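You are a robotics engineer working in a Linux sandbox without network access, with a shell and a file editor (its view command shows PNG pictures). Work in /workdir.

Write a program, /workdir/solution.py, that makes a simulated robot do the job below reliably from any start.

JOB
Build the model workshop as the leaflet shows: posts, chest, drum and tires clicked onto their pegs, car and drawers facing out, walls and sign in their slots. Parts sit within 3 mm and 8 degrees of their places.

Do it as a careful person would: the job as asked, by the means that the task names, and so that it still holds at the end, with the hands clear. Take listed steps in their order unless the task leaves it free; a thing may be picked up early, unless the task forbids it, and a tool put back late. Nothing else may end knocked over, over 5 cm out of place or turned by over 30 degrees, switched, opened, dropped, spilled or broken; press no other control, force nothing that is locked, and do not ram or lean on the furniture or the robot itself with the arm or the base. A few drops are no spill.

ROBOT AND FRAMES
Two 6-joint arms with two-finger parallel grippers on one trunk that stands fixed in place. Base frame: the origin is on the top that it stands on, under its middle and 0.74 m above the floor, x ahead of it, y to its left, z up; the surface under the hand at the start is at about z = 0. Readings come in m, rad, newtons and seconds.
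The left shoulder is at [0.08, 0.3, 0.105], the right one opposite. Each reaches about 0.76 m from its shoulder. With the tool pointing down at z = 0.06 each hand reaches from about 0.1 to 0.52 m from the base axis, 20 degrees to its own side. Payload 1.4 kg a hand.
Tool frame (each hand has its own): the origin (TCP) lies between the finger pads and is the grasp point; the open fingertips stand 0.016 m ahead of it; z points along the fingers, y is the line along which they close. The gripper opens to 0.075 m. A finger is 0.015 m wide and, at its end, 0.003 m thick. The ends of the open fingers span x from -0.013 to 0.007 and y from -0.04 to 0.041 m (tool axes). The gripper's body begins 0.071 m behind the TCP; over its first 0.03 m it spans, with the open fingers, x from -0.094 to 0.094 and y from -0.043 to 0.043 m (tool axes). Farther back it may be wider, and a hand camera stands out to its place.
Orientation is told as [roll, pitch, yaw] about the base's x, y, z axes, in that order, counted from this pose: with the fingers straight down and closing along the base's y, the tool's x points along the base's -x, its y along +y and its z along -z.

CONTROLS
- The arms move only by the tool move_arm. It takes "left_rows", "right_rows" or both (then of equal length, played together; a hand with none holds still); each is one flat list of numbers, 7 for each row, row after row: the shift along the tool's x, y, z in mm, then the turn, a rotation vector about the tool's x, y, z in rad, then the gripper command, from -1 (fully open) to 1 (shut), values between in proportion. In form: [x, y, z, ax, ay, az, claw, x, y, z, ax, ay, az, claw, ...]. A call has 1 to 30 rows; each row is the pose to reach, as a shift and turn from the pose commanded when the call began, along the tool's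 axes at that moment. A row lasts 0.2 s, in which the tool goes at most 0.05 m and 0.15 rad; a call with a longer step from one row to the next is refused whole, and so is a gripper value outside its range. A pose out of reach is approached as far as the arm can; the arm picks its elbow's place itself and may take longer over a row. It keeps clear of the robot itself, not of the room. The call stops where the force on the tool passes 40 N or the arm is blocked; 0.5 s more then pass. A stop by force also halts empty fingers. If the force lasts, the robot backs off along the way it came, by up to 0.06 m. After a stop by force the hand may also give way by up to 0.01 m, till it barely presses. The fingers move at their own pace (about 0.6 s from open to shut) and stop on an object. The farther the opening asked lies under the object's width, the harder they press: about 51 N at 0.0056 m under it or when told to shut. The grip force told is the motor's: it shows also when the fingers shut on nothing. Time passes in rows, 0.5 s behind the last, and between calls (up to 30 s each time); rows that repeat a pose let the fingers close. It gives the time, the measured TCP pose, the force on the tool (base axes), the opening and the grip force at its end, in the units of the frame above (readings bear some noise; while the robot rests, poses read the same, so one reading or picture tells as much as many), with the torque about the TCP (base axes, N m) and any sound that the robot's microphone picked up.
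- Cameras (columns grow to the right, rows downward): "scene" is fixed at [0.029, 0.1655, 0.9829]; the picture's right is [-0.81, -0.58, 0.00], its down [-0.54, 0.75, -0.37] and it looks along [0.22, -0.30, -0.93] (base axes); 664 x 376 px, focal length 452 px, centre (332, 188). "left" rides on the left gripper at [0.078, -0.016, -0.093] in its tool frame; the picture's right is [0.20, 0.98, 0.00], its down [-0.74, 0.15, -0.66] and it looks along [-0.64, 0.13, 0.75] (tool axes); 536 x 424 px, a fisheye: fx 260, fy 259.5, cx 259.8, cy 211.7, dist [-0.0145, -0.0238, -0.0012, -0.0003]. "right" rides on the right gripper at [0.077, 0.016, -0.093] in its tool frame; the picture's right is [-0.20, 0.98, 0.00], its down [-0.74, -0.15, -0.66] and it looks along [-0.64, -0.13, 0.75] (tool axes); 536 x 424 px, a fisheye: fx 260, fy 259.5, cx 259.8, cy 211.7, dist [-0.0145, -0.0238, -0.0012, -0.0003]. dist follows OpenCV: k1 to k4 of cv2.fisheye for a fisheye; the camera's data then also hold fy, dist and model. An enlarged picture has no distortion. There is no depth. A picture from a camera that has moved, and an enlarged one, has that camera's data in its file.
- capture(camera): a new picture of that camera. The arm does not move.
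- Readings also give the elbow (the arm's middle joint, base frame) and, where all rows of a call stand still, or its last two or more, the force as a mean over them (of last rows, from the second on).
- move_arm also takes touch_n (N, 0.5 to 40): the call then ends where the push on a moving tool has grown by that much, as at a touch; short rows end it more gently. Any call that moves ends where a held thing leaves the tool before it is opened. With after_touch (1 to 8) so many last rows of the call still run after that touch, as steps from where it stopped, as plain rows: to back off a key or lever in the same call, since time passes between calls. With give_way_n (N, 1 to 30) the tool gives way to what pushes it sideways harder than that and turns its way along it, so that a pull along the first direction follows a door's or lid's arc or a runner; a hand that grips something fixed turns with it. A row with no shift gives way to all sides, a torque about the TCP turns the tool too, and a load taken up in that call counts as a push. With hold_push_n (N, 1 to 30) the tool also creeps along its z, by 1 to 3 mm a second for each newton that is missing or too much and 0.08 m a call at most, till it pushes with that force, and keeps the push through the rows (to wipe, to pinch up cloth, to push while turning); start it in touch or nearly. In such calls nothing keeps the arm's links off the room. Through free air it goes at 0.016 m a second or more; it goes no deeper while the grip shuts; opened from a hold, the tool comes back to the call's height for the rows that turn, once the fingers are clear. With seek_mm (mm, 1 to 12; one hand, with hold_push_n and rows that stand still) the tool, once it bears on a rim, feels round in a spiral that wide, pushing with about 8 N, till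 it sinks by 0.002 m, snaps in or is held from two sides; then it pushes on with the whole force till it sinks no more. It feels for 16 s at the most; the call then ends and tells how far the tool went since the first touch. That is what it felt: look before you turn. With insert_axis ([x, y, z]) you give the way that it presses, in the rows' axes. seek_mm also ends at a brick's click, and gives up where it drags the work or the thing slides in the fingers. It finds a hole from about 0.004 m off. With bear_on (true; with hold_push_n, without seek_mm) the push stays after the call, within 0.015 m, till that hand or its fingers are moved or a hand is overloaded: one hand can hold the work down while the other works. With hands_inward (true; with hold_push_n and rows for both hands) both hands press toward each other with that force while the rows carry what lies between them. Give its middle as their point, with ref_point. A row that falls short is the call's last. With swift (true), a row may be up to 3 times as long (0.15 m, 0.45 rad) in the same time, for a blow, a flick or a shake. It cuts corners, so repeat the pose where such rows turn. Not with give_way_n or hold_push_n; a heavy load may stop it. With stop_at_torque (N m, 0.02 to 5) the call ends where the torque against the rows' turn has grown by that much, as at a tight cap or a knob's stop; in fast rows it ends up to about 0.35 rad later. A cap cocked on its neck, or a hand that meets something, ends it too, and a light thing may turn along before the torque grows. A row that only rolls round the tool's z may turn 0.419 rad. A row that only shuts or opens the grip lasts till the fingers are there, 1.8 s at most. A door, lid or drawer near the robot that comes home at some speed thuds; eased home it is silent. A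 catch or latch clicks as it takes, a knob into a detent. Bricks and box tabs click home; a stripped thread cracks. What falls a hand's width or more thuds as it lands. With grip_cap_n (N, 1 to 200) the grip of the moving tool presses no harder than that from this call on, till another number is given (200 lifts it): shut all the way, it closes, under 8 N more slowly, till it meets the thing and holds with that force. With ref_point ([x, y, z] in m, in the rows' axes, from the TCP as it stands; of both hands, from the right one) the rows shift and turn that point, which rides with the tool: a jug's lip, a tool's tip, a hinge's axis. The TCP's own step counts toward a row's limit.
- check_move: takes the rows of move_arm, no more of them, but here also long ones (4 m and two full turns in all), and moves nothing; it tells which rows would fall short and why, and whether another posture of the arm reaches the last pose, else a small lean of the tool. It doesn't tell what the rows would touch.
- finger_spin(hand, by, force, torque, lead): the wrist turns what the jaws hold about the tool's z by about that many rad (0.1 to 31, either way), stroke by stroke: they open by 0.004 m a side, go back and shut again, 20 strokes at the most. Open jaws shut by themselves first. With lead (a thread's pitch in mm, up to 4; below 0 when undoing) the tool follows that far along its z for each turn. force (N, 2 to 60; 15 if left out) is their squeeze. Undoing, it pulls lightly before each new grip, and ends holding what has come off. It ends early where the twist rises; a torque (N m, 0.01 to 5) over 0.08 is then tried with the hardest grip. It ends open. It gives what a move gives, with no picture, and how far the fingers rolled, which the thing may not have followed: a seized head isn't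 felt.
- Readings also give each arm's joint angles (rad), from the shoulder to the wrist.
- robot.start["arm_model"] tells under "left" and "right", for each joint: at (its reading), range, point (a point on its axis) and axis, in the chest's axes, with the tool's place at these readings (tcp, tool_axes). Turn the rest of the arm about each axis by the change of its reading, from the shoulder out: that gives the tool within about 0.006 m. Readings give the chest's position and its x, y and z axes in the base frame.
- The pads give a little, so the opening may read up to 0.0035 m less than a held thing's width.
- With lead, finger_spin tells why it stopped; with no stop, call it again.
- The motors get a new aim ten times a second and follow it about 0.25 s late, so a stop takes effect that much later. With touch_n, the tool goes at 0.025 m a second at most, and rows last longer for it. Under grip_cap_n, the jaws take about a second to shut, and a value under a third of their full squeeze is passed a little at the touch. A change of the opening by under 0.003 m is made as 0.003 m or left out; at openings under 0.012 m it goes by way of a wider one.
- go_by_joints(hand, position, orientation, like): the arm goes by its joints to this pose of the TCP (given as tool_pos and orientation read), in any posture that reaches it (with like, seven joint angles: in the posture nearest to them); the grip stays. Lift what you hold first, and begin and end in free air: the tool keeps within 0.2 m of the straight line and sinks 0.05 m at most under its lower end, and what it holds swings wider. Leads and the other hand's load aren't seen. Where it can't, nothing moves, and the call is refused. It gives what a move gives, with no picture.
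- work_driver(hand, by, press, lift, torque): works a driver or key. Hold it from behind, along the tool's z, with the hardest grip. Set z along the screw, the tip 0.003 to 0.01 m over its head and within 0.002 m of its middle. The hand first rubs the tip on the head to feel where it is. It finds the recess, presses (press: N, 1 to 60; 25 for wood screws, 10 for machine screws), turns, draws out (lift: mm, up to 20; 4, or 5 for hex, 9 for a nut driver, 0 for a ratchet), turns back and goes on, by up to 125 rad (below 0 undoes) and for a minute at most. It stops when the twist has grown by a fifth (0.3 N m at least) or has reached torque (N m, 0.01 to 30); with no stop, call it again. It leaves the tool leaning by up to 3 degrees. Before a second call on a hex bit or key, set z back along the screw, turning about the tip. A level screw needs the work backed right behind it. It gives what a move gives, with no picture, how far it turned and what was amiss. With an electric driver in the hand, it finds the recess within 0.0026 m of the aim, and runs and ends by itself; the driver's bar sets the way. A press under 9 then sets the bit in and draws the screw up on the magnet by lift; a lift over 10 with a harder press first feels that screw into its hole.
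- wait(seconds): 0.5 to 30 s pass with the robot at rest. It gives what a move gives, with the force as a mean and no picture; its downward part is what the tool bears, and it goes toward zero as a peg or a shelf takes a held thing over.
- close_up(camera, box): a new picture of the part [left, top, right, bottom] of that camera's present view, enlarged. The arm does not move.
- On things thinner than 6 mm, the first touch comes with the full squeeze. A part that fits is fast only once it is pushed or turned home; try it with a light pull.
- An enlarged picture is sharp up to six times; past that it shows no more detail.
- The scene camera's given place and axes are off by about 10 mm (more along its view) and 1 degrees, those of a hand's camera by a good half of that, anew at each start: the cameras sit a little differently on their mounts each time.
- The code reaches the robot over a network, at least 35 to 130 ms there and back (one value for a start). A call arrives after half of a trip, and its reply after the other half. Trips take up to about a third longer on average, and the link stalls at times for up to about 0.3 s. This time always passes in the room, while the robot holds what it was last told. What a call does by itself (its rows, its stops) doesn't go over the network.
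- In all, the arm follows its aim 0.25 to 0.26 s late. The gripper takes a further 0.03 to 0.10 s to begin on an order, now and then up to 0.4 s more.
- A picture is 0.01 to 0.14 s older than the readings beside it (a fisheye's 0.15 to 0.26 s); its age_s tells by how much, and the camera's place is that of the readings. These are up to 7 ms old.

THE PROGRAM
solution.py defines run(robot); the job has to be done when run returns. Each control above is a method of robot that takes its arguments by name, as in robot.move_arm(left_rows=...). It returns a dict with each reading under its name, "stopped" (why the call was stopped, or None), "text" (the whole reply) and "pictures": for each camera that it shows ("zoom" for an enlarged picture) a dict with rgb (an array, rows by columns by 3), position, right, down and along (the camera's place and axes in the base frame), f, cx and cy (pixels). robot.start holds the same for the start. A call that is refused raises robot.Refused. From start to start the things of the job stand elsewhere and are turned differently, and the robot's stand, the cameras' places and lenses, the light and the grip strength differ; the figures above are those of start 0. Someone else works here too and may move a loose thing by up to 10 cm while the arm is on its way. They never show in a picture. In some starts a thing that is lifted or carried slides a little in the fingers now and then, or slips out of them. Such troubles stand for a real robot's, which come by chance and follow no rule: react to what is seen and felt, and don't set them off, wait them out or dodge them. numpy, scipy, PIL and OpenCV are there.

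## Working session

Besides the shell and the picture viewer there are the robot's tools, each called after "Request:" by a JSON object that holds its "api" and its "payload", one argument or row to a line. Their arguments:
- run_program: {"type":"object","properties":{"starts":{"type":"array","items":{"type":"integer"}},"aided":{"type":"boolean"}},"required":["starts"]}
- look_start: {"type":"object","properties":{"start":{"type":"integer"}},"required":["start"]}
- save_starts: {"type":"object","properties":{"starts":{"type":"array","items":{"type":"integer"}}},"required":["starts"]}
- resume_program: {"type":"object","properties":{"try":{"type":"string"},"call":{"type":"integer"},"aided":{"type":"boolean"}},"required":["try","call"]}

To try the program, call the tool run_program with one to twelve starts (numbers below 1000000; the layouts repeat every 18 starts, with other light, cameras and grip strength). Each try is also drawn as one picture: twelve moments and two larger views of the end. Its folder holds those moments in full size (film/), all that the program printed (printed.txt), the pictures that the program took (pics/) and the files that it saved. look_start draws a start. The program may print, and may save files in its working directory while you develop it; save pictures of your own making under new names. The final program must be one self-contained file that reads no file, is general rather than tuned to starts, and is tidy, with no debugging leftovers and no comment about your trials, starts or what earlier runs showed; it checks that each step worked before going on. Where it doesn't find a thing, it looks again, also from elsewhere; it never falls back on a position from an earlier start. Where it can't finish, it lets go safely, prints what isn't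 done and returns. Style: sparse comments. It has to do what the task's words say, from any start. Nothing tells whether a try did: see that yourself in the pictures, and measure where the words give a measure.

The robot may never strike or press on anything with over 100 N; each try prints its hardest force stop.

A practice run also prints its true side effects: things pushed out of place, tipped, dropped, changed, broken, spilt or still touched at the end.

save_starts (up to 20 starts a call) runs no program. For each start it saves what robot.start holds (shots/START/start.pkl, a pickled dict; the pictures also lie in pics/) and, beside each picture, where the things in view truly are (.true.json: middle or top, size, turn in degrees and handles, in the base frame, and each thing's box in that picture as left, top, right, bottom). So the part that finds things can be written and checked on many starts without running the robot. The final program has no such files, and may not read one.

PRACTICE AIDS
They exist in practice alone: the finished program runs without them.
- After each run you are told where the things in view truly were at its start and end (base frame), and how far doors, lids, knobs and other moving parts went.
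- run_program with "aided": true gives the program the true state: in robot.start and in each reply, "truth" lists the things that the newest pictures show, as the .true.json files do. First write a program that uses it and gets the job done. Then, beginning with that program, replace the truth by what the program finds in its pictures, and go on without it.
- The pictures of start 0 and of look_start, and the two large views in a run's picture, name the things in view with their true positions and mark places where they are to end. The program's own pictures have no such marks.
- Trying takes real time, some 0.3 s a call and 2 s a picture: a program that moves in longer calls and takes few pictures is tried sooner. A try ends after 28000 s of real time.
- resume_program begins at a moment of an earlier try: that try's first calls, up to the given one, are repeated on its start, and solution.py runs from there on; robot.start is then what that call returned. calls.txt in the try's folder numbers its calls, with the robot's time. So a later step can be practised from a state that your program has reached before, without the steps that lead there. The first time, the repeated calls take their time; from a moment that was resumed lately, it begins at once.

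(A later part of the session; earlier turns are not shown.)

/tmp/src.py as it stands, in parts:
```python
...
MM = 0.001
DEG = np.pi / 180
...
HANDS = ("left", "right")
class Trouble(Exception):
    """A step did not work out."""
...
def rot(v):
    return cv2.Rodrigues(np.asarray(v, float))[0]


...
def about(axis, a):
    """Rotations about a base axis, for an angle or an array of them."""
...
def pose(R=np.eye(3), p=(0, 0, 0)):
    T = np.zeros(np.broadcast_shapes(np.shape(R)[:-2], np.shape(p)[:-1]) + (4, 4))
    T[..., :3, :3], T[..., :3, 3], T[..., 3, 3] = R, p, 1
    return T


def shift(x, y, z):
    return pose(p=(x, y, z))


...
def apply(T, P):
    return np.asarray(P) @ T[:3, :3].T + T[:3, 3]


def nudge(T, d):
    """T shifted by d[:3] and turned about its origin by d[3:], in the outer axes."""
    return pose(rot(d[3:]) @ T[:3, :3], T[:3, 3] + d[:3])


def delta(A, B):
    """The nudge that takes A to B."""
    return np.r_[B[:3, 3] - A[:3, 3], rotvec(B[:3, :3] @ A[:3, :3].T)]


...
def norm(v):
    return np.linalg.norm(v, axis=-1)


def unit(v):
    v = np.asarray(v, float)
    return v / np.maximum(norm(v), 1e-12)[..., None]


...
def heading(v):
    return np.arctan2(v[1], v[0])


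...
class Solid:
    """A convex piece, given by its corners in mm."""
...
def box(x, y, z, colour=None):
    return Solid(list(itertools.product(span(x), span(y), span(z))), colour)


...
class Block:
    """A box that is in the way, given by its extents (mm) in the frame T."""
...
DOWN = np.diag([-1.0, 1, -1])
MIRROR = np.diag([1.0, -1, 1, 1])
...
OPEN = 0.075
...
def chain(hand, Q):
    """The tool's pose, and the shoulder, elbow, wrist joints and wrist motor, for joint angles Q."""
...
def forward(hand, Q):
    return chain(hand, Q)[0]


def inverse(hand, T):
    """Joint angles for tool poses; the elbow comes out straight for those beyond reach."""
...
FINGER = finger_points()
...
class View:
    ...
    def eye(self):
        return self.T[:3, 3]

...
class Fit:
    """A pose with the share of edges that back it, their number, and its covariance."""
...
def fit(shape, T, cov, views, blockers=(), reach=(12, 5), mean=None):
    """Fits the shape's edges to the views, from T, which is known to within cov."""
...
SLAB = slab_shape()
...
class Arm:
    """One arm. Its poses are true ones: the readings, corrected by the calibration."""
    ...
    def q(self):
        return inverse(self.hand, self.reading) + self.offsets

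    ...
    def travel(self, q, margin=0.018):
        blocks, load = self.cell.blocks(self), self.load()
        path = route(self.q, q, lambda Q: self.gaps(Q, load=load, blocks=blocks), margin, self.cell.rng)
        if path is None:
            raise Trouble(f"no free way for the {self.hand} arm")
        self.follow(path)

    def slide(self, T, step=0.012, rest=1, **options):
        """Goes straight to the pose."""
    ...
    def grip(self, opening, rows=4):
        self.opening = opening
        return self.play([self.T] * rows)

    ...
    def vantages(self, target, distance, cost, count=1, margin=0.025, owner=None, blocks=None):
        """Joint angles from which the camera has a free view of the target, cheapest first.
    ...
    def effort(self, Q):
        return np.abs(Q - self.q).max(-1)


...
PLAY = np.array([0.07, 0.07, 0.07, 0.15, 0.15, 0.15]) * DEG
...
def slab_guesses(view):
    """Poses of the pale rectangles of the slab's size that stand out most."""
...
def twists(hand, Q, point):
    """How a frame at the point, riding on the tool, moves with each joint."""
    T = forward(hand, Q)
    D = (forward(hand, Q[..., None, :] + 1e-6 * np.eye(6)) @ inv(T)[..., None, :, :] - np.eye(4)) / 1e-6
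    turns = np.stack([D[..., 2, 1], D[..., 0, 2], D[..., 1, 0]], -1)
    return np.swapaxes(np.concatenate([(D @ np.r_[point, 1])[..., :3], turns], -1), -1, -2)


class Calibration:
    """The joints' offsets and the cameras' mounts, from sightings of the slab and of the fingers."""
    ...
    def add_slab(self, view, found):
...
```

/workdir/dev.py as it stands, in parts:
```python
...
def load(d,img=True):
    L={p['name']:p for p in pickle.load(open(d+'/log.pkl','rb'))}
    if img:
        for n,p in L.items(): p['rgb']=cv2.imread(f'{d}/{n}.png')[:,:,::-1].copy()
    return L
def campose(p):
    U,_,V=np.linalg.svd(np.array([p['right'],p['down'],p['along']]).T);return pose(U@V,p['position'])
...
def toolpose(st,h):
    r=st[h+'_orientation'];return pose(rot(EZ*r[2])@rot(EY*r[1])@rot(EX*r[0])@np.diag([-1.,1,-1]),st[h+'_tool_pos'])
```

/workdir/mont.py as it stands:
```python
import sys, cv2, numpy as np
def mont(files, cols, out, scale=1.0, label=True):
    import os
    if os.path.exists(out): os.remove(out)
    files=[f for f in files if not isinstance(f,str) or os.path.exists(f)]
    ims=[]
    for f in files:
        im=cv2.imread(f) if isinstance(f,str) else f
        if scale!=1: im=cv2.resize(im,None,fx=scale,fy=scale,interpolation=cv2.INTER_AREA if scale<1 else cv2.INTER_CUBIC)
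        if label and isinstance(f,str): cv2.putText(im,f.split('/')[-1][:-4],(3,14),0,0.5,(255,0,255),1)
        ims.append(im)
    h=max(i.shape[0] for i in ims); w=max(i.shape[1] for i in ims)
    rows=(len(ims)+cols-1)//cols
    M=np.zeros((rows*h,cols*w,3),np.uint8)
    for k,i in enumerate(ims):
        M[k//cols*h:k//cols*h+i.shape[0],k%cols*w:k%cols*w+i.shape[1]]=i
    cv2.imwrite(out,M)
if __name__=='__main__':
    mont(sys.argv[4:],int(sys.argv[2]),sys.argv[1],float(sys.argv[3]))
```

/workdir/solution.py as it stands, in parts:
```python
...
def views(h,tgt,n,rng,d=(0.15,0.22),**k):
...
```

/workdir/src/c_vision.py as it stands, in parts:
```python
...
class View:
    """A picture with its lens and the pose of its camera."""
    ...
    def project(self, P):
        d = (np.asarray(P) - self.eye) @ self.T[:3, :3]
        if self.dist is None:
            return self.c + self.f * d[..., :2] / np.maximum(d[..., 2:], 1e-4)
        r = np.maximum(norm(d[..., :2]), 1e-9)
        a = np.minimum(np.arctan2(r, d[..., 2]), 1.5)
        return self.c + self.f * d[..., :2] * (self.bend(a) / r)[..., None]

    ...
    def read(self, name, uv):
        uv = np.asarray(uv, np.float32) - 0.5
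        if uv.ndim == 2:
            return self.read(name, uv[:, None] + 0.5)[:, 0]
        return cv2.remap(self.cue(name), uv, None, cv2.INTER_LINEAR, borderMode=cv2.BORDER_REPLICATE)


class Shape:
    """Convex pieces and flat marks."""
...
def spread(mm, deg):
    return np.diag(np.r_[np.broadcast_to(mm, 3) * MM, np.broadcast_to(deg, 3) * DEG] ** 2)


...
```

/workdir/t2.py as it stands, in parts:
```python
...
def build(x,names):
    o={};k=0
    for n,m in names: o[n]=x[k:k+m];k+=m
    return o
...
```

```bash
cd /workdir && cat > src/g_cell.py <<'E'


# ---------------------------------------------------------------- the table and what is on it

PARK = np.array([-0.5, -0.75, 2.25, 1.4, 1.57, 0])
STANDS = [Block((-300, 50), 50, (0, 1200))] + [Block((5, 115), (y - 55, y + 55), (0, 130)) for y in (-300, 300)]
FINGER_SHAPE = Shape([Solid(FINGER[FINGER[:, 2] >= -8 * MM] / MM), Solid(FINGER[FINGER[:, 2] <= -8 * MM] / MM)])
BODY_SHAPE = Shape([box((-96, 8), 64, (-90, -58))])


def hand_screens(view, grow=1.5 * MM):
    """The parts of its own hand that hide things from the view."""
    T, out = view.T @ inv(view.arm.mount), shift(0, view.width / 2, 0)
    return [(FINGER_SHAPE, T @ out, grow), (FINGER_SHAPE, T @ MIRROR @ out, grow), (BODY_SHAPE, T, grow)]


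class Cell:
    def __init__(self, robot):
        self.robot, self.rng = robot, np.random.default_rng(1)
        self.arms = [Arm(self, hand) for hand in HANDS]
        self.calibration = Calibration(self.arms)
        self.things = []
        self.fixed = [Block(1000, 1000, (0, 85), owner="unknown"), Block((470, 1000), 1000, (0, 280), owner="unknown")]

    def hear(self, reply):
        for arm in self.arms:
            arm.read(reply)

    def other(self, arm):
        return self.arms[arm is self.arms[0]]

    def blocks(self, arm):
        out = STANDS + self.fixed + self.other(arm).blocks()
        return out + [b for t in self.things if t.T is not None for b in t.blocks()]

    def park(self, arm):
        if np.abs(arm.q - PARK - arm.offsets).max() > 0.1:
            arm.travel(PARK + arm.offsets)

    def rise(self):
        for arm in self.arms:
            arm.slide(nudge(arm.T, np.array([-0.01, 0, 0.03, 0, -0.05, 0])))
            arm.slide(nudge(arm.T, np.array([-0.04, 0, 0.04, 0, -0.2, 0])))

    def seek_slab(self, arm, view):
        screens = hand_screens(view, 5 * MM)
        fits = [fit(SLAB, T, spread((12, 12, 10), 3), [view], screens, (30, 20, 10, 5, 3)) for T in slab_guesses(view)]
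        return max(fits, key=lambda f: f.share * (f.count > 100))

    def sight_slab(self, arm):
        """Adds the slab, as seen from where the arm is, to the calibration."""
        known = self.calibration.slab
        view = arm.view(None if known is None else apply(known, SLAB.points))
        found = Fit(None)
        if known is not None:
            doubt = self.calibration.doubt(arm, arm.q[None])[0] + spread(3, 0.5)
            found = fit(SLAB, known, doubt, [view], hand_screens(view, 5 * MM), (30, 15, 5, 3))
        if found.share < 0.7:
            view = view if known is None else arm.view()
            found = self.seek_slab(arm, view)
        if found.share < 0.7 or found.count < 100:
            return False
        self.calibration.add_slab(view, found)
        return True

    def calibrate(self, arm, count):
        """Looks at the slab from the poses that tell most about the arm."""
        self.park(self.other(arm))
        cal, seen = self.calibration, 0
        for attempt in range(count + 8):
            if cal.slab is None:
                middle = np.array([0.3, 0.02, 0]) + min(attempt, 2) * self.rng.uniform(-0.04, 0.04, 3) * [1, 1, 0]
                Q = arm.vantages(middle, (0.25, 0.32), lambda E, Q: self.rng.random(len(Q)) * attempt * 0.1 + norm(E[:, :2, 3] - middle[:2]))
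            else:
                def cost(E, Q):
                    low = unit(E[:, :3, 3] - cal.slab[:3, 3])[:, 2] < 0.6
                    return 0.8 * arm.effort(Q) + 20 * low - np.linalg.slogdet(cal.doubt(arm, Q))[1] + 20 * (arm.effort(Q) < 0.3)
                Q = arm.vantages(cal.slab[:3, 3], (0.17, 0.33), cost)
            if len(Q):
                arm.travel(Q[0])
                seen += self.sight_slab(arm)
            if seen == count:
                return
        if seen < 3:
            raise Trouble("the slab was not found")
E
cat > src/z_debug.py <<'E'


# ---- debugging layer (development only)
import pickle as _pk, time as _tm, traceback as _tb
np.set_printoptions(precision=3, suppress=True, linewidth=200, legacy='1.25')
def dd(d): return np.r_[d[:3]*1000,d[3:]/DEG].round(2)
def _strip(r):
    r=dict(r);r['pictures']={k:{a:b for a,b in p.items() if a!='rgb'} for k,p in (r.get('pictures') or {}).items()};return r
class Rec:
    def __init__(s,robot):
        s._r=robot;s.start=robot.start;s.Refused=robot.Refused;s.n=0;s.clock=0;s.truth=robot.start.get('truth')
        s._f=None if getattr(robot,'replay',0) else open('rec.pkl','wb');s._put('start',{},robot.start)
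    def _put(s,name,k,r):
        if s._f: _pk.dump((name,k,_strip(r)),s._f);s._f.flush()
    def __getattr__(s,name):
        def f(**k):
            r=getattr(s._r,name)(**k);s.n+=1;s.clock=r.get('clock',s.clock);s._put(name,k,r);s.last=r
            if r.get('truth'): s.truth=r['truth']
            if r.get('stopped'): LOG('STOP',r['stopped'][:90])
            if 'sound' in r.get('text',''): LOG('SOUND',[l for l in r['text'].split('\n') if 'sound' in l])
            return r
        return f
REC=[None]
def LOG(*a):
    r=REC[0];f=open('log.txt','a') if r._f else None
    print(f'[{r.n} {r.clock:.0f}s]',*a,file=f)
    if f: f.close()
def overlay(v,f=(),txt=None,sc=1):
    im=(np.clip(v.rgb,0,1)[:,:,::-1]*255).astype(np.uint8).copy()
    if sc!=1: im=cv2.resize(im,None,fx=sc,fy=sc,interpolation=cv2.INTER_CUBIC)
    for ff in (f if isinstance(f,(list,tuple)) else [f]):
      for c in ff.contours:
        if c.view is v and hasattr(c,'backed'):
            for u,b in zip(v.project(apply(ff.T,c.local)),c.backed):
                cv2.circle(im,(int(u[0]*sc),int(u[1]*sc)),1,(0,255,0) if b>0.5 else (255,0,255),-1)
    if txt: cv2.putText(im,txt,(3,40),0,0.6,(255,255,0),2)
    return im
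E
cat > exp/x1.py <<'E'

def truth(cell,name): return [t for t in cell.robot.start['truth'] if name in t['name']]
def tpose(t): return pose(about(2,t['yaw']*DEG),t['centre'])
def keep(views,name,v):
    views[name]=dict(n=REC[0].n,T=v.T,q=v.q,hand=v.arm.hand,width=v.width,mount=v.arm.mount);_pk.dump(views,open('views.pkl','wb'))
def run(robot):
    REC[0]=robot=Rec(robot);t0=_tm.time()
    cell=Cell(robot);cal=cell.calibration;left,right=cell.arms
    cell.rise()
    for arm in (right,left):
        cell.calibrate(arm,7);print(arm.hand,robot.clock,'misfit',round(cal.misfit),cal.moves,(arm.offsets/DEG).round(2),dd(delta(arm.given_mount,arm.mount)),cal.slab[:3,3],heading(cal.slab[:,0])/DEG)
    print(truth(cell,'slab'),_tm.time()-t0)
    W=tpose(truth(cell,'long')[0]);W[2,3]=0
    cell.fixed=[Block((140,600),(-650,300),(0,280),W),Block(115,(-100,10),(0,97),W),Block(125,(-160,10),(0,36),W),Block(1000,1000,(0,32),owner='unknown')]
    V={}
    def around(arm,name,P,size,dist,n,el=0.75):
        seen=[]
        for k in range(n):
            def cost(E,Q):
                d=unit(E[:,:3,3]-P);c=0.03*arm.effort(Q)+3*np.maximum(el-d[:,2],0)
                return c-(np.min([norm(d-s) for s in seen],0) if seen else d[:,2])
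            Q=arm.vantages(P,dist,cost,margin=0.012)
            if not len(Q): print('noview',name);return
            try: arm.travel(Q[0],0.012)
            except Trouble as e: print(e);continue
            v=arm.view(P+np.vstack([np.eye(3),-np.eye(3)])*size);seen.append(unit(v.eye-P));keep(V,f'{name}{k}',v)
    for arm in (left,right):
        cell.park(cell.other(arm))
        P=cal.slab[:3,3]
        Q=arm.vantages(P,(0.15,0.16),lambda E,Q:norm(forward(arm.hand,Q)[:,:3,3]-P-[0,0,0.05]),margin=0.01)
        arm.travel(Q[0],0.012)
        for w in (0.075,0.045,0.02):
            arm.grip(w);keep(V,f'fing{arm.hand}{int(w*1000)}',arm.view(apply(arm.T,[[0,-.06,-0.02],[0,.06,-0.02],[0,0,0.03]])))
        arm.grip(OPEN)
        around(arm,'slab'+arm.hand,P,0.12,(0.13,0.2),4)
        if arm is left:
            around(arm,'long',apply(W,[0,0,0.1]),0.13,(0.17,0.25),5,0.3)
            around(arm,'side',apply(W,[0,-0.09,0.1]),0.09,(0.13,0.2),5,0.3)
            around(arm,'sign',np.array(truth(cell,'sign')[0]['centre'])+[0,0,0.015],0.12,(0.15,0.22),4,0.4)
        else:
            for nm,size,dist in (('tire',0.02,(0.12,0.15)),('post',0.03,(0.12,0.15)),('drum',0.02,(0.12,0.15)),('chest',0.03,(0.12,0.15)),('deck',0.07,(0.13,0.18)),('coupe',0.06,(0.13,0.18))):
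                for t in truth(cell,nm)[:1]: around(arm,nm,np.array(t['centre']),size,dist,5,0.5)
    print(_tm.time()-t0,robot.clock)
E
cat > build.sh <<'E'
#!/bin/bash
# build.sh            -> final program;  build.sh dev [extra files] -> with the debugging layer
cd /workdir
if [ "$1" = dev ]; then shift; cat src/[a-y]_*.py src/z_debug.py "$@" > solution.py; else cat src/[a-y]_*.py > solution.py; fi
python3 -m py_compile solution.py && wc -l solution.py
E
chmod +x build.sh && ./build.sh dev exp/x1.py
cat > fake.py <<'E'
# kinematic stand-in for the robot: checks row limits and code paths, no pictures
from dev import *
S=pickle.load(open('shots/0/start.pkl','rb'))
class Fake:
    Refused=Exception;replay=1
    def __init__(s): s.start=S;s.T={h:toolpose(S,h) for h in HANDS};s.t=0
    def move_arm(s,**k):
        for h in HANDS:
            if h+'_rows' in k:
                R=np.reshape(k[h+'_rows'],(-1,7));assert len(R)<=30,len(R)
                P=[s.T[h]]+[s.T[h]@pose(rot(r[3:6]),r[:3]*MM) for r in R]
                for a,b in zip(P,P[1:]): d=delta(a,b);assert norm(d[:3])<0.05 and norm(d[3:])<0.15,d
                s.T[h]=P[-1];s.t+=0.5+0.2*len(R)
        r=dict(S,clock=s.t)
        from scipy.spatial.transform import Rotation as Ro
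        for h in HANDS: r[h+'_tool_pos']=s.T[h][:3,3];r[h+'_orientation']=Ro.from_matrix(s.T[h][:3,:3]@DOWN).as_euler('xyz')
        return r
if __name__=='__main__':
    f=Fake();c=Cell(f);print([a.q for a in c.arms]);c.rise();print([a.q for a in c.arms])
    for arm in c.arms:
        c.park(c.other(arm));print('park',f.t,c.other(arm).T[:3,3])
        for k in range(6):
            t0=time.time();Q=arm.vantages(np.array([0.3,0,0.02]),(0.17,0.33),lambda E,Q:c.rng.random(len(Q)));t1=time.time()
            arm.travel(Q[0]);print(Q[0],arm.T[:3,3],round(f.t,1),round(t1-t0,2),round(time.time()-t1,2))
    c.calibration.slab=shift(0.3,0,0.02);print(np.sqrt(np.diag(c.calibration.doubt(arm,Q)[0])))
E
python3 fake.py
```

```text
1080 solution.py
[array([0.005, 0.432, 1.287, 1.419, 1.566, 0.008]), array([0.004, 0.434, 1.271, 1.432, 1.566, 0.01 ])]
[array([0.006, 0.035, 1.485, 1.367, 1.567, 0.009]), array([0.005, 0.039, 1.467, 1.38 , 1.567, 0.011])]
park 8.5 [ 0.143 -0.345  0.131]
[0.808 0.164 1.493 1.326 1.617 1.702] [0.28  0.018 0.166] 12.4 0.01 0.01
[ 0.622 -0.364  2.161  0.853  1.389  1.758] [0.257 0.07  0.157] 14.7 0.01 0.0
[ 0.931 -0.112  1.691  1.256  1.452 -1.976] [0.271 0.051 0.198] 23.7 0.01 0.01
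[ 0.842  0.402  1.303  1.308  1.313 -1.041] [0.311 0.01  0.129] 26.6 0.01 0.0
[ 0.809  0.397  1.167  1.44   1.383 -0.642] [0.308 0.032 0.165] 28.5 0.01 0.0
[0.925 0.379 1.193 1.426 1.624 0.173] [0.274 0.018 0.166] 31.0 0.01 0.0
park 34.7 [0.143 0.345 0.131]
[ 1.05  -0.162  1.934  0.998  1.728 -0.183] [ 0.226 -0.078  0.139] 38.8 0.01 0.01
[ 0.803 -0.11   1.768  1.056  1.522  0.613] [ 0.249 -0.056  0.173] 41.7 0.01 0.01
[0.262 0.098 1.574 1.407 1.014 1.331] [ 0.315 -0.103  0.21 ] 45.2 0.01 0.01
[ 0.738 -0.153  1.849  0.983  1.345 -0.355] [ 0.267 -0.082  0.162] 50.1 0.01 0.01
[0.8   0.2   1.494 1.3   1.517 1.984] [0.286 0.004 0.161] 55.2 0.01 0.01
[ 0.998 -0.152  1.81   1.101  1.648 -0.863] [ 0.257 -0.08   0.174] 62.6 0.01 0.01
[1.    1.    1.    1.002 1.001 1.001]
```

```bash
cd /workdir && python3 - <<'E'
from dev import *
for q in ([-0.5,-0.55,2.0,1.25,1.57,0],[-0.5,-0.5,1.85,1.35,1.57,0],[-0.45,-0.45,1.8,1.35,1.57,0]): print(q,*chain('right',q)[0][:3,2:].T,chain('right',q)[1][1])
E
sed -i 's/^PARK = .*/PARK = np.array([-0.5, -0.5, 1.85, 1.35, 1.57, 0])/' src/g_cell.py && ./build.sh dev exp/x1.py
```

```text
[-0.5, -0.55, 2.0, 1.25, 1.57, 0] [ 0.375 -0.204 -0.904] [ 0.219 -0.387  0.183] [-0.044 -0.243  0.33 ]
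[-0.5, -0.5, 1.85, 1.35, 1.57, 0] [ 0.375 -0.204 -0.904] [ 0.22  -0.387  0.213] [-0.034 -0.249  0.337]
[-0.45, -0.45, 1.8, 1.35, 1.57, 0] [ 0.385 -0.185 -0.904] [ 0.235 -0.384  0.219] [-0.025 -0.259  0.343]
1080 solution.py
```

Request:
{"api": "run_program", "payload": {
  "starts": [0,13,7],
  "aided": true
}}

```text
start 0: the program ran to its end; ended at 279 s after 132 calls; force stops 0; side effects: none; picture: runs/010_start0/film.png
truly, at the start (base frame, m): workshop floor slab middle [0.355, -0.037, 0.013], turned -95.0 degrees; long brick wall middle [0.4, 0.268, 0.051], turned -6.0 degrees; notched brick wall middle [0.396, 0.223, 0.051], turned -6.0 degrees; notched brick wall middle [0.391, 0.178, 0.051], turned -6.0 degrees; workshop sign middle [0.387, 0.133, 0.021], turned -6.0 degrees; lift deck middle [0.322, -0.242, 0.009], turned -111.0 degrees; show coupe middle [0.199, -0.368, 0.015], turned -98.0 degrees; lift post middle [0.178, -0.081, 0.007], turned 13.0 degrees; lift post middle [0.368, -0.361, 0.009], turned 112.0 degrees; tool chest middle [0.474, -0.095, 0.01], turned 129.0 degrees; oil drum middle [0.46, -0.255, 0.01], turned 149.0 degrees; tire stack middle [0.443, -0.371, 0.013], turned 31.0 degrees; dashboard middle [0.421, 0.374, 0.017], turned -96.0 degrees; windshield middle [0.326, 0.378, 0.015], turned -96.0 degrees; push bar middle [0.507, 0.38, 0.01], turned -96.0 degrees; pickup bed middle [0.429, 0.458, 0.014], turned -96.0 degrees
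truly, at the end (base frame, m): workshop floor slab middle [0.355, -0.037, 0.013], turned -95.0 degrees; long brick wall middle [0.4, 0.268, 0.051], turned -6.0 degrees; notched brick wall middle [0.396, 0.223, 0.051], turned -6.0 degrees; notched brick wall middle [0.391, 0.178, 0.051], turned -6.0 degrees; workshop sign middle [0.387, 0.133, 0.021], turned -6.0 degrees; lift deck middle [0.322, -0.242, 0.009], turned -111.0 degrees; show coupe middle [0.199, -0.368, 0.015], turned -98.0 degrees; lift post middle [0.178, -0.081, 0.007], turned 13.0 degrees; lift post middle [0.368, -0.361, 0.009], turned 112.0 degrees; tool chest middle [0.474, -0.095, 0.01], turned 129.0 degrees; oil drum middle [0.46, -0.255, 0.01], turned 149.0 degrees; tire stack middle [0.443, -0.371, 0.013], turned 31.0 degrees; windshield middle [0.326, 0.378, 0.015], turned -96.0 degrees; open cab middle [0.335, 0.468, 0.019], turned -96.0 degrees; dashboard middle [0.421, 0.374, 0.017], turned -96.0 degrees; pickup bed middle [0.429, 0.458, 0.014], turned -96.0 degrees
right 45.7 misfit 34 [] [ 0.14  0.37  0.03  0.96 -2.05  1.27] [ 3.31 -3.32  2.74 -0.04  0.28  0.23] [ 0.347 -0.03   0.019] -93.61757012654213
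left 82.9 misfit 69 [] [0.2  0.32 0.21 0.71 0.97 0.66] [ 3.06  0.07 -8.67 -0.08  0.05 -0.08] [ 0.351 -0.035  0.018] -94.41827298922472
[{'name': 'workshop floor slab', 'centre': [0.355, -0.037, 0.013], 'size': [0.24, 0.16, 0.023], 'yaw': -95.0, 'tilt': 0, 'foot_top_z': [0.002, 0.025]}] 67.95051574707031
noview tire
noview drum
noview chest
207.3957598209381 278.5

start 13: the program ran to its end; ended at 348 s after 158 calls; force stops 0; side effects: none; picture: runs/010_start13/film.png
truly, at the start (base frame, m): workshop floor slab middle [0.345, -0.034, 0.013], turned -92.0 degrees; long brick wall middle [0.379, 0.266, 0.051], turned 0.0 degrees; notched brick wall middle [0.379, 0.221, 0.051], turned 0.0 degrees; notched brick wall middle [0.379, 0.176, 0.051], turned 0.0 degrees; workshop sign middle [0.235, 0.097, 0.016], turned 90.0 degrees; lift deck middle [0.339, -0.228, 0.009], turned -84.0 degrees; show coupe middle [0.389, -0.381, 0.015], turned 90.0 degrees; lift post middle [0.319, -0.403, 0.007], turned -103.0 degrees; lift post middle [0.253, -0.353, 0.009], turned 1.0 degrees; tool chest middle [0.484, -0.208, 0.01], turned 65.0 degrees; oil drum middle [0.233, -0.262, 0.009], turned 48.0 degrees; tire stack middle [0.471, -0.266, 0.013], turned -4.0 degrees; dashboard middle [0.388, 0.373, 0.017], turned -90.0 degrees; push bar middle [0.473, 0.389, 0.01], turned -90.0 degrees; windshield middle [0.293, 0.368, 0.015], turned -90.0 degrees; pickup bed middle [0.388, 0.458, 0.014], turned -90.0 degrees
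truly, at the end (base frame, m): workshop floor slab middle [0.345, -0.034, 0.013], turned -92.0 degrees; long brick wall middle [0.379, 0.266, 0.051], turned 0.0 degrees; notched brick wall middle [0.379, 0.221, 0.051], turned 0.0 degrees; notched brick wall middle [0.379, 0.176, 0.051], turned 0.0 degrees; workshop sign middle [0.235, 0.097, 0.016], turned 90.0 degrees; lift deck middle [0.339, -0.228, 0.009], turned -84.0 degrees; show coupe middle [0.389, -0.381, 0.015], turned 90.0 degrees; lift post middle [0.319, -0.403, 0.007], turned -103.0 degrees; lift post middle [0.253, -0.353, 0.009], turned 1.0 degrees; tool chest middle [0.484, -0.208, 0.01], turned 65.0 degrees; oil drum middle [0.233, -0.262, 0.009], turned 48.0 degrees; tire stack middle [0.471, -0.266, 0.013], turned -4.0 degrees; windshield middle [0.293, 0.368, 0.015], turned -90.0 degrees; open cab middle [0.293, 0.458, 0.019], turned -90.0 degrees; dashboard middle [0.388, 0.373, 0.017], turned -90.0 degrees; pickup bed middle [0.388, 0.458, 0.014], turned -90.0 degrees
right 42.1 misfit 39 [] [ 0.33 -0.18  0.71  2.54 -2.53 -1.5 ] [ 2.69  1.98  6.97  0.25 -0.03 -0.18] [ 0.327 -0.026  0.019] -90.42916472131847
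left 79.8 misfit 79 [] [0.67 0.01 0.15 2.49 2.13 2.79] [ 1.65  1.97  0.12 -0.02  0.33 -0.32] [ 0.334 -0.034  0.02 ] -91.8021205827435
[{'name': 'workshop floor slab', 'centre': [0.345, -0.034, 0.013], 'size': [0.24, 0.16, 0.023], 'yaw': -92.0, 'tilt': 0, 'foot_top_z': [0.002, 0.025]}] 66.68586325645447
noview chest
254.52946209907532 348.2

start 7: the program ran to its end; ended at 306 s after 148 calls; force stops 0; side effects: none; picture: runs/010_start7/film.png
truly, at the start (base frame, m): workshop floor slab middle [0.326, 0.055, 0.013], turned 3.0 degrees; long brick wall middle [0.353, 0.374, 0.051], turned 2.0 degrees; notched brick wall middle [0.355, 0.329, 0.051], turned 2.0 degrees; notched brick wall middle [0.357, 0.284, 0.051], turned 2.0 degrees; workshop sign middle [0.359, 0.239, 0.021], turned 2.0 degrees; lift deck middle [0.399, -0.104, 0.009], turned -84.0 degrees; show coupe middle [0.389, -0.272, 0.016], turned -32.0 degrees; lift post middle [0.48, 0.081, 0.009], turned -10.0 degrees; lift post middle [0.289, -0.185, 0.009], turned -115.0 degrees; tool chest middle [0.22, -0.11, 0.009], turned -24.0 degrees; oil drum middle [0.477, -0.01, 0.01], turned 72.0 degrees; tire stack middle [0.294, -0.247, 0.013], turned -48.0 degrees; dashboard middle [0.359, 0.481, 0.017], turned -88.0 degrees; flat box leaflet middle [0.593, 0.426, 0.133], turned 92.0 degrees; windshield middle [0.264, 0.473, 0.015], turned -88.0 degrees; push bar middle [0.443, 0.5, 0.01], turned -88.0 degrees
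truly, at the end (base frame, m): workshop floor slab middle [0.326, 0.055, 0.013], turned 3.0 degrees; long brick wall middle [0.353, 0.374, 0.051], turned 2.0 degrees; notched brick wall middle [0.355, 0.329, 0.051], turned 2.0 degrees; notched brick wall middle [0.357, 0.284, 0.051], turned 2.0 degrees; workshop sign middle [0.359, 0.239, 0.021], turned 2.0 degrees; lift deck middle [0.399, -0.104, 0.009], turned -84.0 degrees; show coupe middle [0.389, -0.272, 0.016], turned -32.0 degrees; lift post middle [0.48, 0.081, 0.009], turned -10.0 degrees; lift post middle [0.289, -0.185, 0.009], turned -115.0 degrees; tool chest middle [0.22, -0.11, 0.009], turned -24.0 degrees; oil drum middle [0.477, -0.01, 0.01], turned 72.0 degrees; tire stack middle [0.294, -0.247, 0.013], turned -48.0 degrees; dashboard middle [0.359, 0.481, 0.017], turned -88.0 degrees; pickup bed middle [0.356, 0.566, 0.014], turned -88.0 degrees; model workshop leaflet middle [0.613, -0.019, 0.133], turned -88.0 degrees; push bar middle [0.443, 0.5, 0.01], turned -88.0 degrees
right 37.8 misfit 36 [] [ 0.07  0.43  0.75  4.4  -1.03 -0.19] [ 8.08 -3.48 -3.59 -0.03  0.28  0.12] [0.303 0.06  0.019] 2.727750029402017
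left 76.1 misfit 124 [] [ 1.73  0.3  -1.02  2.3   1.41  1.48] [-9.58 -3.88  2.49  0.3  -0.86  0.03] [0.315 0.05  0.021] 1.1593281231478054
[{'name': 'workshop floor slab', 'centre': [0.326, 0.055, 0.013], 'size': [0.24, 0.16, 0.023], 'yaw': 3.0, 'tilt': 0, 'foot_top_z': [0.002, 0.025]}] 65.80519413948059
noview post
noview drum
230.37293148040771 305.5
```

```bash
cd /workdir && cat > rep.py <<'E'
from dev import *
def records(d):
    out=[];f=open(d+'/rec.pkl','rb')
    while True:
        try: out.append(pickle.load(f))
        except EOFError: return out
def withpics(d,n,r):
    r=dict(r);r['pictures']={k:dict(p,rgb=cv2.imread(f'{d}/pics/{n:03d}_{k}.png')[:,:,::-1].copy()) for k,p in r['pictures'].items()};return r
class End(BaseException): pass
class Replay:
    class Refused(Exception): pass
    replay=1
    def __init__(s,d,stop=None): s.d=d;s.R=records(d);s.n=0;s.start=withpics(d,0,s.R[0][2]);s.stop=stop or len(s.R)-1
    def __getattr__(s,name):
        def f(**k):
            if s.n>=s.stop: raise End()
            s.n+=1;nm,k0,r=s.R[s.n]
            if nm!=name: print('DIVERGED at',s.n,nm,name);raise End()
            return withpics(s.d,s.n,r)
        return f
def saved(d):
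    R=records(d);V={}
    for name,x in pickle.load(open(d+'/views.pkl','rb')).items():
        p=list(withpics(d,x['n'],R[x['n']][2])['pictures'].values())[0];v=View(p,x['T']);v.__dict__.update(q=x['q'],width=x['width'],hand=x['hand'],mount=x['mount'],truth=R[x['n']][2].get('truth'))
        v.arm=type('A',(),dict(mount=x['mount'],hand=x['hand']))
        V[name]=v
    return V
E
cat > t6.py <<'E'
from rep import *
out={}
for run in ('010_start0','010_start13','010_start7'):
    d='runs/'+run;cell=Cell(Replay(d));cal=cell.calibration;left,right=cell.arms;cell.rise()
    for arm in (right,left): cell.calibrate(arm,7)
    S=[(a.hand,q,X,W) for a,q,X,W in cal.sights]
    for n,v in saved(d).items():
        if n.startswith('slab'):
            f=fit(SLAB,cal.slab,spread(4,1),[v],hand_screens(v,5*MM),(20,10,5,3));print(n,round(f.share,2),dd(delta(cal.slab,f.T)))
            J=twists(v.hand,v.q,f.T[:3,3])*PLAY
            if f.share>0.6:S.append((v.hand,v.q,inv(v.T)@f.T,inv(np.linalg.cholesky(f.cov+J@J.T+spread(0.15,0.05)))))
    t=[t for t in cell.robot.start['truth'] if 'slab' in t['name']][0]
    out[run]=(S,pose(about(2,t['yaw']*DEG),t['centre'][:2]+[0.019]),{a.hand:a.given_mount for a in cell.arms})
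pickle.dump(out,open('cal2.pkl','wb'))
E
python3 t6.py
cat > t7.py <<'E'
from dev import *
D=pickle.load(open('cal2.pkl','rb'))
for run,(S,T0,GM) in D.items():
  for h in HANDS:
    X=[s for s in S if s[0]==h]
    def res(x,pri=1):
        r=[W@delta(nudge(T0,x[12:18]),forward(h,q+x[:6])@nudge(GM[h],x[6:12])@Y) for _,q,Y,W in X]
        return np.r_[np.ravel(r),x[:12]/Calibration.PRIOR[:12]*0.3,x[12:18]/np.r_[[pri*MM]*3,[0.4*DEG]*3]]
    for pri in (0.3,30):
        s=least_squares(res,np.zeros(18),x_scale=0.01,args=(pri,));sd=np.sqrt(np.diag(inv(s.jac.T@s.jac)))
        print(run,h,pri,len(X)*6,round(2*s.cost),(s.x[:6]/DEG).round(2),dd(s.x[6:12]),dd(s.x[12:]), dd(sd[12:])[:3])
E
python3 t7.py
```

```text
Traceback (most recent call last):
  File "/workdir/t6.py", line 4, in <module>
    d='runs/'+run;cell=Cell(Replay(d));cal=cell.calibration;left,right=cell.arms;cell.rise()
                            ~~~~~~^^^
  File "/workdir/rep.py", line 13, in __init__
    def __init__(s,d,stop=None): s.d=d;s.R=records(d);s.n=0;s.start=withpics(d,0,s.R[0][2]);s.stop=stop or len(s.R)-1
                                           ~~~~~~~^^^
  File "/workdir/rep.py", line 3, in records
    out=[];f=open(d+'/rec.pkl','rb')
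             ~~~~^^^^^^^^^^^^^^^^^^^
FileNotFoundError: [Errno 2] No such file or directory: 'runs/010_start0/rec.pkl'
Traceback (most recent call last):
  File "/workdir/t7.py", line 2, in <module>
    D=pickle.load(open('cal2.pkl','rb'))
                  ~~~~^^^^^^^^^^^^^^^^^
FileNotFoundError: [Errno 2] No such file or directory: 'cal2.pkl'
```

```bash
cd /workdir && ls -la runs/010_start0 runs/010_start13 runs/010_start7; du -sh runs/010_start0/*; ls runs/010_start0/pics | wc -l
```

```text
runs/010_start0:
total 1920
drwxr-xr-x  4 agent agent    4096 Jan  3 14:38 .
drwxr-xr-x 18 agent agent    4096 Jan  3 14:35 ..
-rw-r--r--  1 agent agent    2610 Jan  1  1970 calls.txt
drwxr-xr-x  2 agent agent    4096 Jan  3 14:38 film
-rw-r--r--  1 agent agent 1874645 Jan  1  1970 film.png
drwxr-xr-x  2 agent agent    4096 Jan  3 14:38 pics
-rw-r--r--  1 agent agent     508 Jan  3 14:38 printed.txt
-rw-r--r--  1 agent agent   48356 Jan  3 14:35 solution.py
-rw-r--r--  1 agent agent   12583 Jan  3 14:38 views.pkl

runs/010_start13:
total 1920
drwxr-xr-x  4 agent agent    4096 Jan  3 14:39 .
drwxr-xr-x 18 agent agent    4096 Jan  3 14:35 ..
-rw-r--r--  1 agent agent    3156 Jan  1  1970 calls.txt
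drwxr-xr-x  2 agent agent    4096 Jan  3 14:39 film
-rw-r--r--  1 agent agent 1875003 Jan  1  1970 film.png
drwxr-xr-x  2 agent agent    4096 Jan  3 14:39 pics
-rw-r--r--  1 agent agent     484 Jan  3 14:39 printed.txt
-rw-r--r--  1 agent agent   48356 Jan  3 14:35 solution.py
-rw-r--r--  1 agent agent   15413 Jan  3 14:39 views.pkl

runs/010_start7:
total 1924
drwxr-xr-x  4 agent agent    4096 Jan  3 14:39 .
drwxr-xr-x 18 agent agent    4096 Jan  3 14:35 ..
-rw-r--r--  1 agent agent    2943 Jan  1  1970 calls.txt
drwxr-xr-x  2 agent agent    4096 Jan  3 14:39 film
-rw-r--r--  1 agent agent 1879844 Jan  1  1970 film.png
drwxr-xr-x  2 agent agent    4096 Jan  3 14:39 pics
-rw-r--r--  1 agent agent     493 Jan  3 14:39 printed.txt
-rw-r--r--  1 agent agent   48356 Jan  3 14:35 solution.py
-rw-r--r--  1 agent agent   14003 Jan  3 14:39 views.pkl
4.0K	runs/010_start0/calls.txt
4.2M	runs/010_start0/film
1.8M	runs/010_start0/film.png
24M	runs/010_start0/pics
4.0K	runs/010_start0/printed.txt
48K	runs/010_start0/solution.py
16K	runs/010_start0/views.pkl
120
```

```bash
cd /workdir && python3 - <<'E'
s=open('src/z_debug.py').read()
s=s.replace("""        s._f=None if getattr(robot,'replay',0) else open('rec.pkl','wb');s._put('start',{},robot.start)
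    def _put(s,name,k,r):
        if s._f: _pk.dump((name,k,_strip(r)),s._f);s._f.flush()
""","""        s._f=not isinstance(robot.__class__.__dict__.get('replay'),int);s._all=[];s._lines=[];s._put('start',{},robot.start)
    def _put(s,name,k,r):
        s._all.append((name,k,_strip(r)))
        if len(s._all)%100==0: s.save()
    def save(s):
        if s._f:
            with open('rec.pkl','wb') as f: _pk.dump(s._all,f)
            with open('log.txt','w') as f: f.write('\\n'.join(s._lines)+'\\n')
""")
s=s.replace("""    r=REC[0];f=open('log.txt','a') if r._f else None
    print(f'[{r.n} {r.clock:.0f}s]',*a,file=f)
    if f: f.close()
""","""    r=REC[0];t=' '.join([f'[{r.n} {r.clock:.0f}s]']+[str(x) for x in a]);r._lines.append(t)
    if not r._f: print(t)
""")
open('src/z_debug.py','w').write(s)
s=open('rep.py').read()
s=s.replace("""    out=[];f=open(d+'/rec.pkl','rb')
    while True:
        try: out.append(pickle.load(f))
        except EOFError: return out
""","""    return pickle.load(open(d+'/rec.pkl','rb'))
import json
def picfile(d,n):
    f=glob.glob(f'{d}/pics/{n:03d}_*.png')[0];p=json.load(open(f[:-3]+'json'));p['rgb']=cv2.imread(f)[:,:,::-1].copy();return p
""")
s=s.replace("R=records(d);V={}","V={}").replace("p=list(withpics(d,x['n'],R[x['n']][2])['pictures'].values())[0];","p=picfile(d,x['n']);").replace(",truth=R[x['n']][2].get('truth')","")
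open('rep.py','w').write(s)
E
for r in 0 13 7; do ls runs/010_start$r/pics/*.png | xargs -n1 basename | head -22 | tr '\n' ' '; echo; done
cat > t6.py <<'E'
from rep import *
out={}
for st in (0,13,7):
    d=f'runs/010_start{st}';S0=pickle.load(open(f'shots/{st}/start.pkl','rb'));GM={h:inv(toolpose(S0,h))@campose(S0['pictures'][h]) for h in HANDS}
    t=json.load(open(glob.glob(f'shots/{st}/pics/*scene*.true.json')[0]))['things'][0];T0=pose(about(2,t['yaw']*DEG),t['centre'][:2]+[0.019])
    V=saved(d);first=min(x['n'] for x in pickle.load(open(d+'/views.pkl','rb')).values())
    ns=sorted(int(f.split('/')[-1][:3]) for f in glob.glob(d+'/pics/*.png'));ns=[n for n in ns if 0<n<first];assert len(ns)==14,ns
    W=[]
    for k,n in enumerate(ns):
        p=picfile(d,n);h='right' if k<7 else 'left';v=View(p,campose(p));v.q=inverse(h,v.T@inv(GM[h]));v.hand=h;v.width=OPEN;v.arm=type('A',(),dict(mount=GM[h]));W.append(v)
    W+=[v for n,v in V.items() if n.startswith('slab')];S=[]
    for v in W:
        f=fit(SLAB,T0,spread(12,2.5),[v],hand_screens(v,5*MM),(40,30,20,10,5,3))
        J=twists(v.hand,v.q,f.T[:3,3])*PLAY
        if f.share>0.6:S.append((v.hand,v.q,inv(v.T)@f.T,inv(np.linalg.cholesky(f.cov+J@J.T+spread(0.15,0.05)))))
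    out[st]=(S,T0,GM)
pickle.dump(out,open('cal2.pkl','wb'))
E
python3 t6.py && python3 t7.py
```

```text
000_left.png 000_right.png 000_scene.png 009_right.png 013_zoom.png 016_zoom.png 020_zoom.png 023_zoom.png 025_zoom.png 028_zoom.png 032_zoom.png 036_zoom.png 039_zoom.png 043_zoom.png 046_zoom.png 048_zoom.png 051_zoom.png 055_zoom.png 057_zoom.png 059_zoom.png 063_zoom.png 066_zoom.png 
000_left.png 000_right.png 000_scene.png 009_right.png 013_zoom.png 016_zoom.png 019_zoom.png 021_zoom.png 024_zoom.png 026_zoom.png 030_zoom.png 034_zoom.png 037_zoom.png 039_zoom.png 042_zoom.png 044_zoom.png 047_zoom.png 051_zoom.png 053_zoom.png 055_zoom.png 059_zoom.png 062_zoom.png 
000_left.png 000_right.png 000_scene.png 009_right.png 012_zoom.png 014_zoom.png 017_zoom.png 020_zoom.png 022_zoom.png 025_zoom.png 029_zoom.png 033_zoom.png 034_left.png 037_zoom.png 039_zoom.png 043_zoom.png 045_zoom.png 048_zoom.png 053_zoom.png 055_zoom.png 058_zoom.png 061_zoom.png xargs: basename: terminated by signal 13
xargs: basename: terminated by signal 13
xargs: basename: terminated by signal 13
Traceback (most recent call last):
  File "/workdir/t6.py", line 6, in <module>
    V=saved(d);first=min(x['n'] for x in pickle.load(open(d+'/views.pkl','rb')).values())
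  File "/workdir/rep.py", line 24, in saved
    p=picfile(d,x['n']);v=View(p,x['T']);v.__dict__.update(q=x['q'],width=x['width'],hand=x['hand'],mount=x['mount'])
  File "/workdir/rep.py", line 6, in picfile
    f=glob.glob(f'{d}/pics/{n:03d}_*.png')[0];p=json.load(open(f[:-3]+'json'));p['rgb']=cv2.imread(f)[:,:,::-1].copy();return p
      ~~~~~~~~~~~~~~~~~~~~~~~~~~~~~~~~~~~~^^^
IndexError: list index out of range
```

```bash
cd /workdir && ls runs/010_start0/pics | grep png | tr '\n' ' '; python3 -c "
import pickle;print({k:v['n'] for k,v in pickle.load(open('runs/010_start0/views.pkl','rb')).items()})"; ls runs/010_start13/pics | grep -c png;  ls runs/010_start7/pics | grep -c png; ls runs/007_start0/pics | grep -c png; tail -3 runs/010_start13/calls.txt
```

```text
000_left.png 000_right.png 000_scene.png 009_right.png 013_zoom.png 016_zoom.png 020_zoom.png 023_zoom.png 025_zoom.png 028_zoom.png 032_zoom.png 036_zoom.png 039_zoom.png 043_zoom.png 046_zoom.png 048_zoom.png 051_zoom.png 055_zoom.png 057_zoom.png 059_zoom.png 063_zoom.png 066_zoom.png 068_zoom.png 071_zoom.png 073_zoom.png 076_zoom.png 078_zoom.png 081_zoom.png 083_zoom.png 086_zoom.png 088_zoom.png 091_zoom.png 095_zoom.png 097_zoom.png 100_zoom.png 102_zoom.png 105_zoom.png 107_zoom.png 112_zoom.png 114_zoom.png 116_zoom.png 120_zoom.png 122_zoom.png 124_zoom.png 127_zoom.png 129_zoom.png 133_zoom.png 135_zoom.png 137_zoom.png 139_zoom.png 142_zoom.png 144_zoom.png 146_zoom.png 149_zoom.png 151_zoom.png 153_zoom.png 155_zoom.png 158_zoom.png 160_zoom.png 163_zoom.png {'fingleft75': 41, 'fingleft45': 43, 'fingleft20': 45, 'slableft0': 48, 'slableft1': 50, 'slableft2': 52, 'slableft3': 54, 'long0': 56, 'long1': 58, 'long2': 60, 'long3': 62, 'long4': 64, 'side0': 66, 'side1': 68, 'side2': 70, 'side3': 73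, 'side4': 75, 'sign0': 77, 'sign1': 79, 'sign2': 81, 'sign3': 83, 'fingright75': 87, 'fingright45': 89, 'fingright20': 91, 'slabright0': 94, 'slabright1': 96, 'slabright2': 98, 'slabright3': 100, 'post0': 102, 'post1': 105, 'post2': 107, 'post3': 109, 'post4': 111, 'deck0': 113, 'deck1': 115, 'deck2': 117, 'deck3': 119, 'deck4': 121, 'coupe0': 123, 'coupe1': 125, 'coupe2': 127, 'coupe3': 129, 'coupe4': 132}
70
66
68
156 342.9 s close_up
157 348.2 s move_arm
158 348.3 s close_up
```

```bash
cd /workdir && python3 - <<'E'
s=open('rep.py').read()
a=s.index('def picfile');b=s.index('class End')
s=s[:a]+'''import functools
@functools.cache
def picmap(d):
    calls=[int(l.split()[0]) for l in open(d+'/calls.txt') if l.split()[-1] in('capture','close_up')]
    files=sorted((f for f in glob.glob(d+'/pics/*.png') if '/000_' not in f),key=lambda f:int(f.split('/')[-1].split('_')[0]))
    if len(calls)!=len(files): print('pics',len(calls),len(files))
    return dict(zip(calls,files))
def picfile(d,n):
    f=picmap(d)[n];p=json.load(open(f[:-3]+'json'));p['rgb']=cv2.imread(f)[:,:,::-1].copy();return p
def withpics(d,n,r):
    r=dict(r);r['pictures']={k:dict(p,rgb=cv2.imread(picmap(d)[n] if n else f'{d}/pics/000_{k}.png')[:,:,::-1].copy()) for k,p in r['pictures'].items()};return r
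'''+s[b:]
open('rep.py','w').write(s)
s=open('t6.py').read()
s=s.replace("""ns=sorted(int(f.split('/')[-1][:3]) for f in glob.glob(d+'/pics/*.png'));ns=[n for n in ns if 0<n<first];assert len(ns)==14,ns""","ns=[n for n in picmap(d) if n<first]")
open('t6.py','w').write(s)
E
python3 t6.py && python3 t7.py
```

```text
0 left 0.3 66 48 [-0.03  0.08  0.22  0.29  0.97  0.76] [ 3.31  0.38 -7.1  -0.03  0.12 -0.09] [-0.32  0.27 -0.   -0.54  0.48  0.84] [0.28 0.28 0.3 ]
0 left 30 66 35 [0.8  0.09 0.42 0.29 0.97 0.76] [ 3.21  0.3  -7.74 -0.05  0.11 -0.09] [-6.15 -2.94 -0.66 -0.37  0.63  0.01] [2.43 2.12 1.89]
0 right 0.3 66 49 [-1.4   0.32  0.11  0.78 -2.04  1.32] [ 3.48 -3.56  2.54 -0.03  0.35  0.24] [-0.13 -0.08 -0.09  0.36  0.9  -0.23] [0.28 0.29 0.3 ]
0 right 30 66 44 [-1.12  0.45  0.6   0.36 -2.04  1.37] [ 3.48 -3.51  2.68 -0.02  0.33  0.24] [-1.99  0.94 -3.35  0.23  1.08  0.01] [1.94 2.14 1.81]
13 left 0.3 66 117 [-0.34 -0.08  0.14  1.75  2.29  2.98] [ 1.89  2.09  2.82  0.    0.43 -0.34] [-0.92  0.91  0.11 -0.4  -0.43  1.41] [0.28 0.28 0.3 ]
13 left 30 66 30 [ 1.08 -0.19  0.11  2.31  2.15  3.03] [ 1.79  2.28  0.75  0.01  0.38 -0.35] [-12.14  -3.81   2.16  -0.25  -0.04   0.  ] [2.43 1.98 1.85]
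13 right 0.3 66 251 [-2.38  0.25 -0.19  2.61 -2.52 -1.47] [ 3.68  2.01  9.79  0.24 -0.   -0.18] [-1.72 -1.47  0.38  0.59 -0.07 -1.15] [0.27 0.28 0.29]
13 right 30 66 44 [-1.28 -0.24  0.03  3.17 -2.55 -1.53] [ 3.17  1.83  6.18  0.24  0.04 -0.18] [-10.41   0.59   4.57   0.39   0.18   0.01] [1.91 1.98 1.34]
7 left 0.3 72 117 [-0.13 -0.12 -0.12  1.03  1.34  1.68] [-8.83 -4.35  3.03  0.29 -0.9   0.02] [-0.72  0.64  0.41 -0.34 -0.25  0.19] [0.27 0.28 0.29]
7 left 30 72 46 [ 0.15 -0.69 -0.72  2.03  1.22  1.81] [-8.81 -4.1   0.66  0.29 -0.89  0.  ] [-4.07  0.46  8.01 -0.6  -0.3   0.01] [1.79 1.89 1.24]
7 right 0.3 48 201 [-2.88  0.95 -0.3   4.1  -1.3  -0.59] [ 9.32 -2.41 -0.43  0.07  0.31  0.06] [-0.86 -0.81  0.1   1.38 -0.12 -2.74] [0.29 0.29 0.3 ]
7 right 30 48 24 [ 0.06  0.26  0.38  4.86 -0.97 -0.45] [ 8.36 -3.08 -4.62 -0.02  0.29  0.09] [-23.18   4.77   3.06   0.73   0.32  -0.03] [2.66 1.98 2.96]
```

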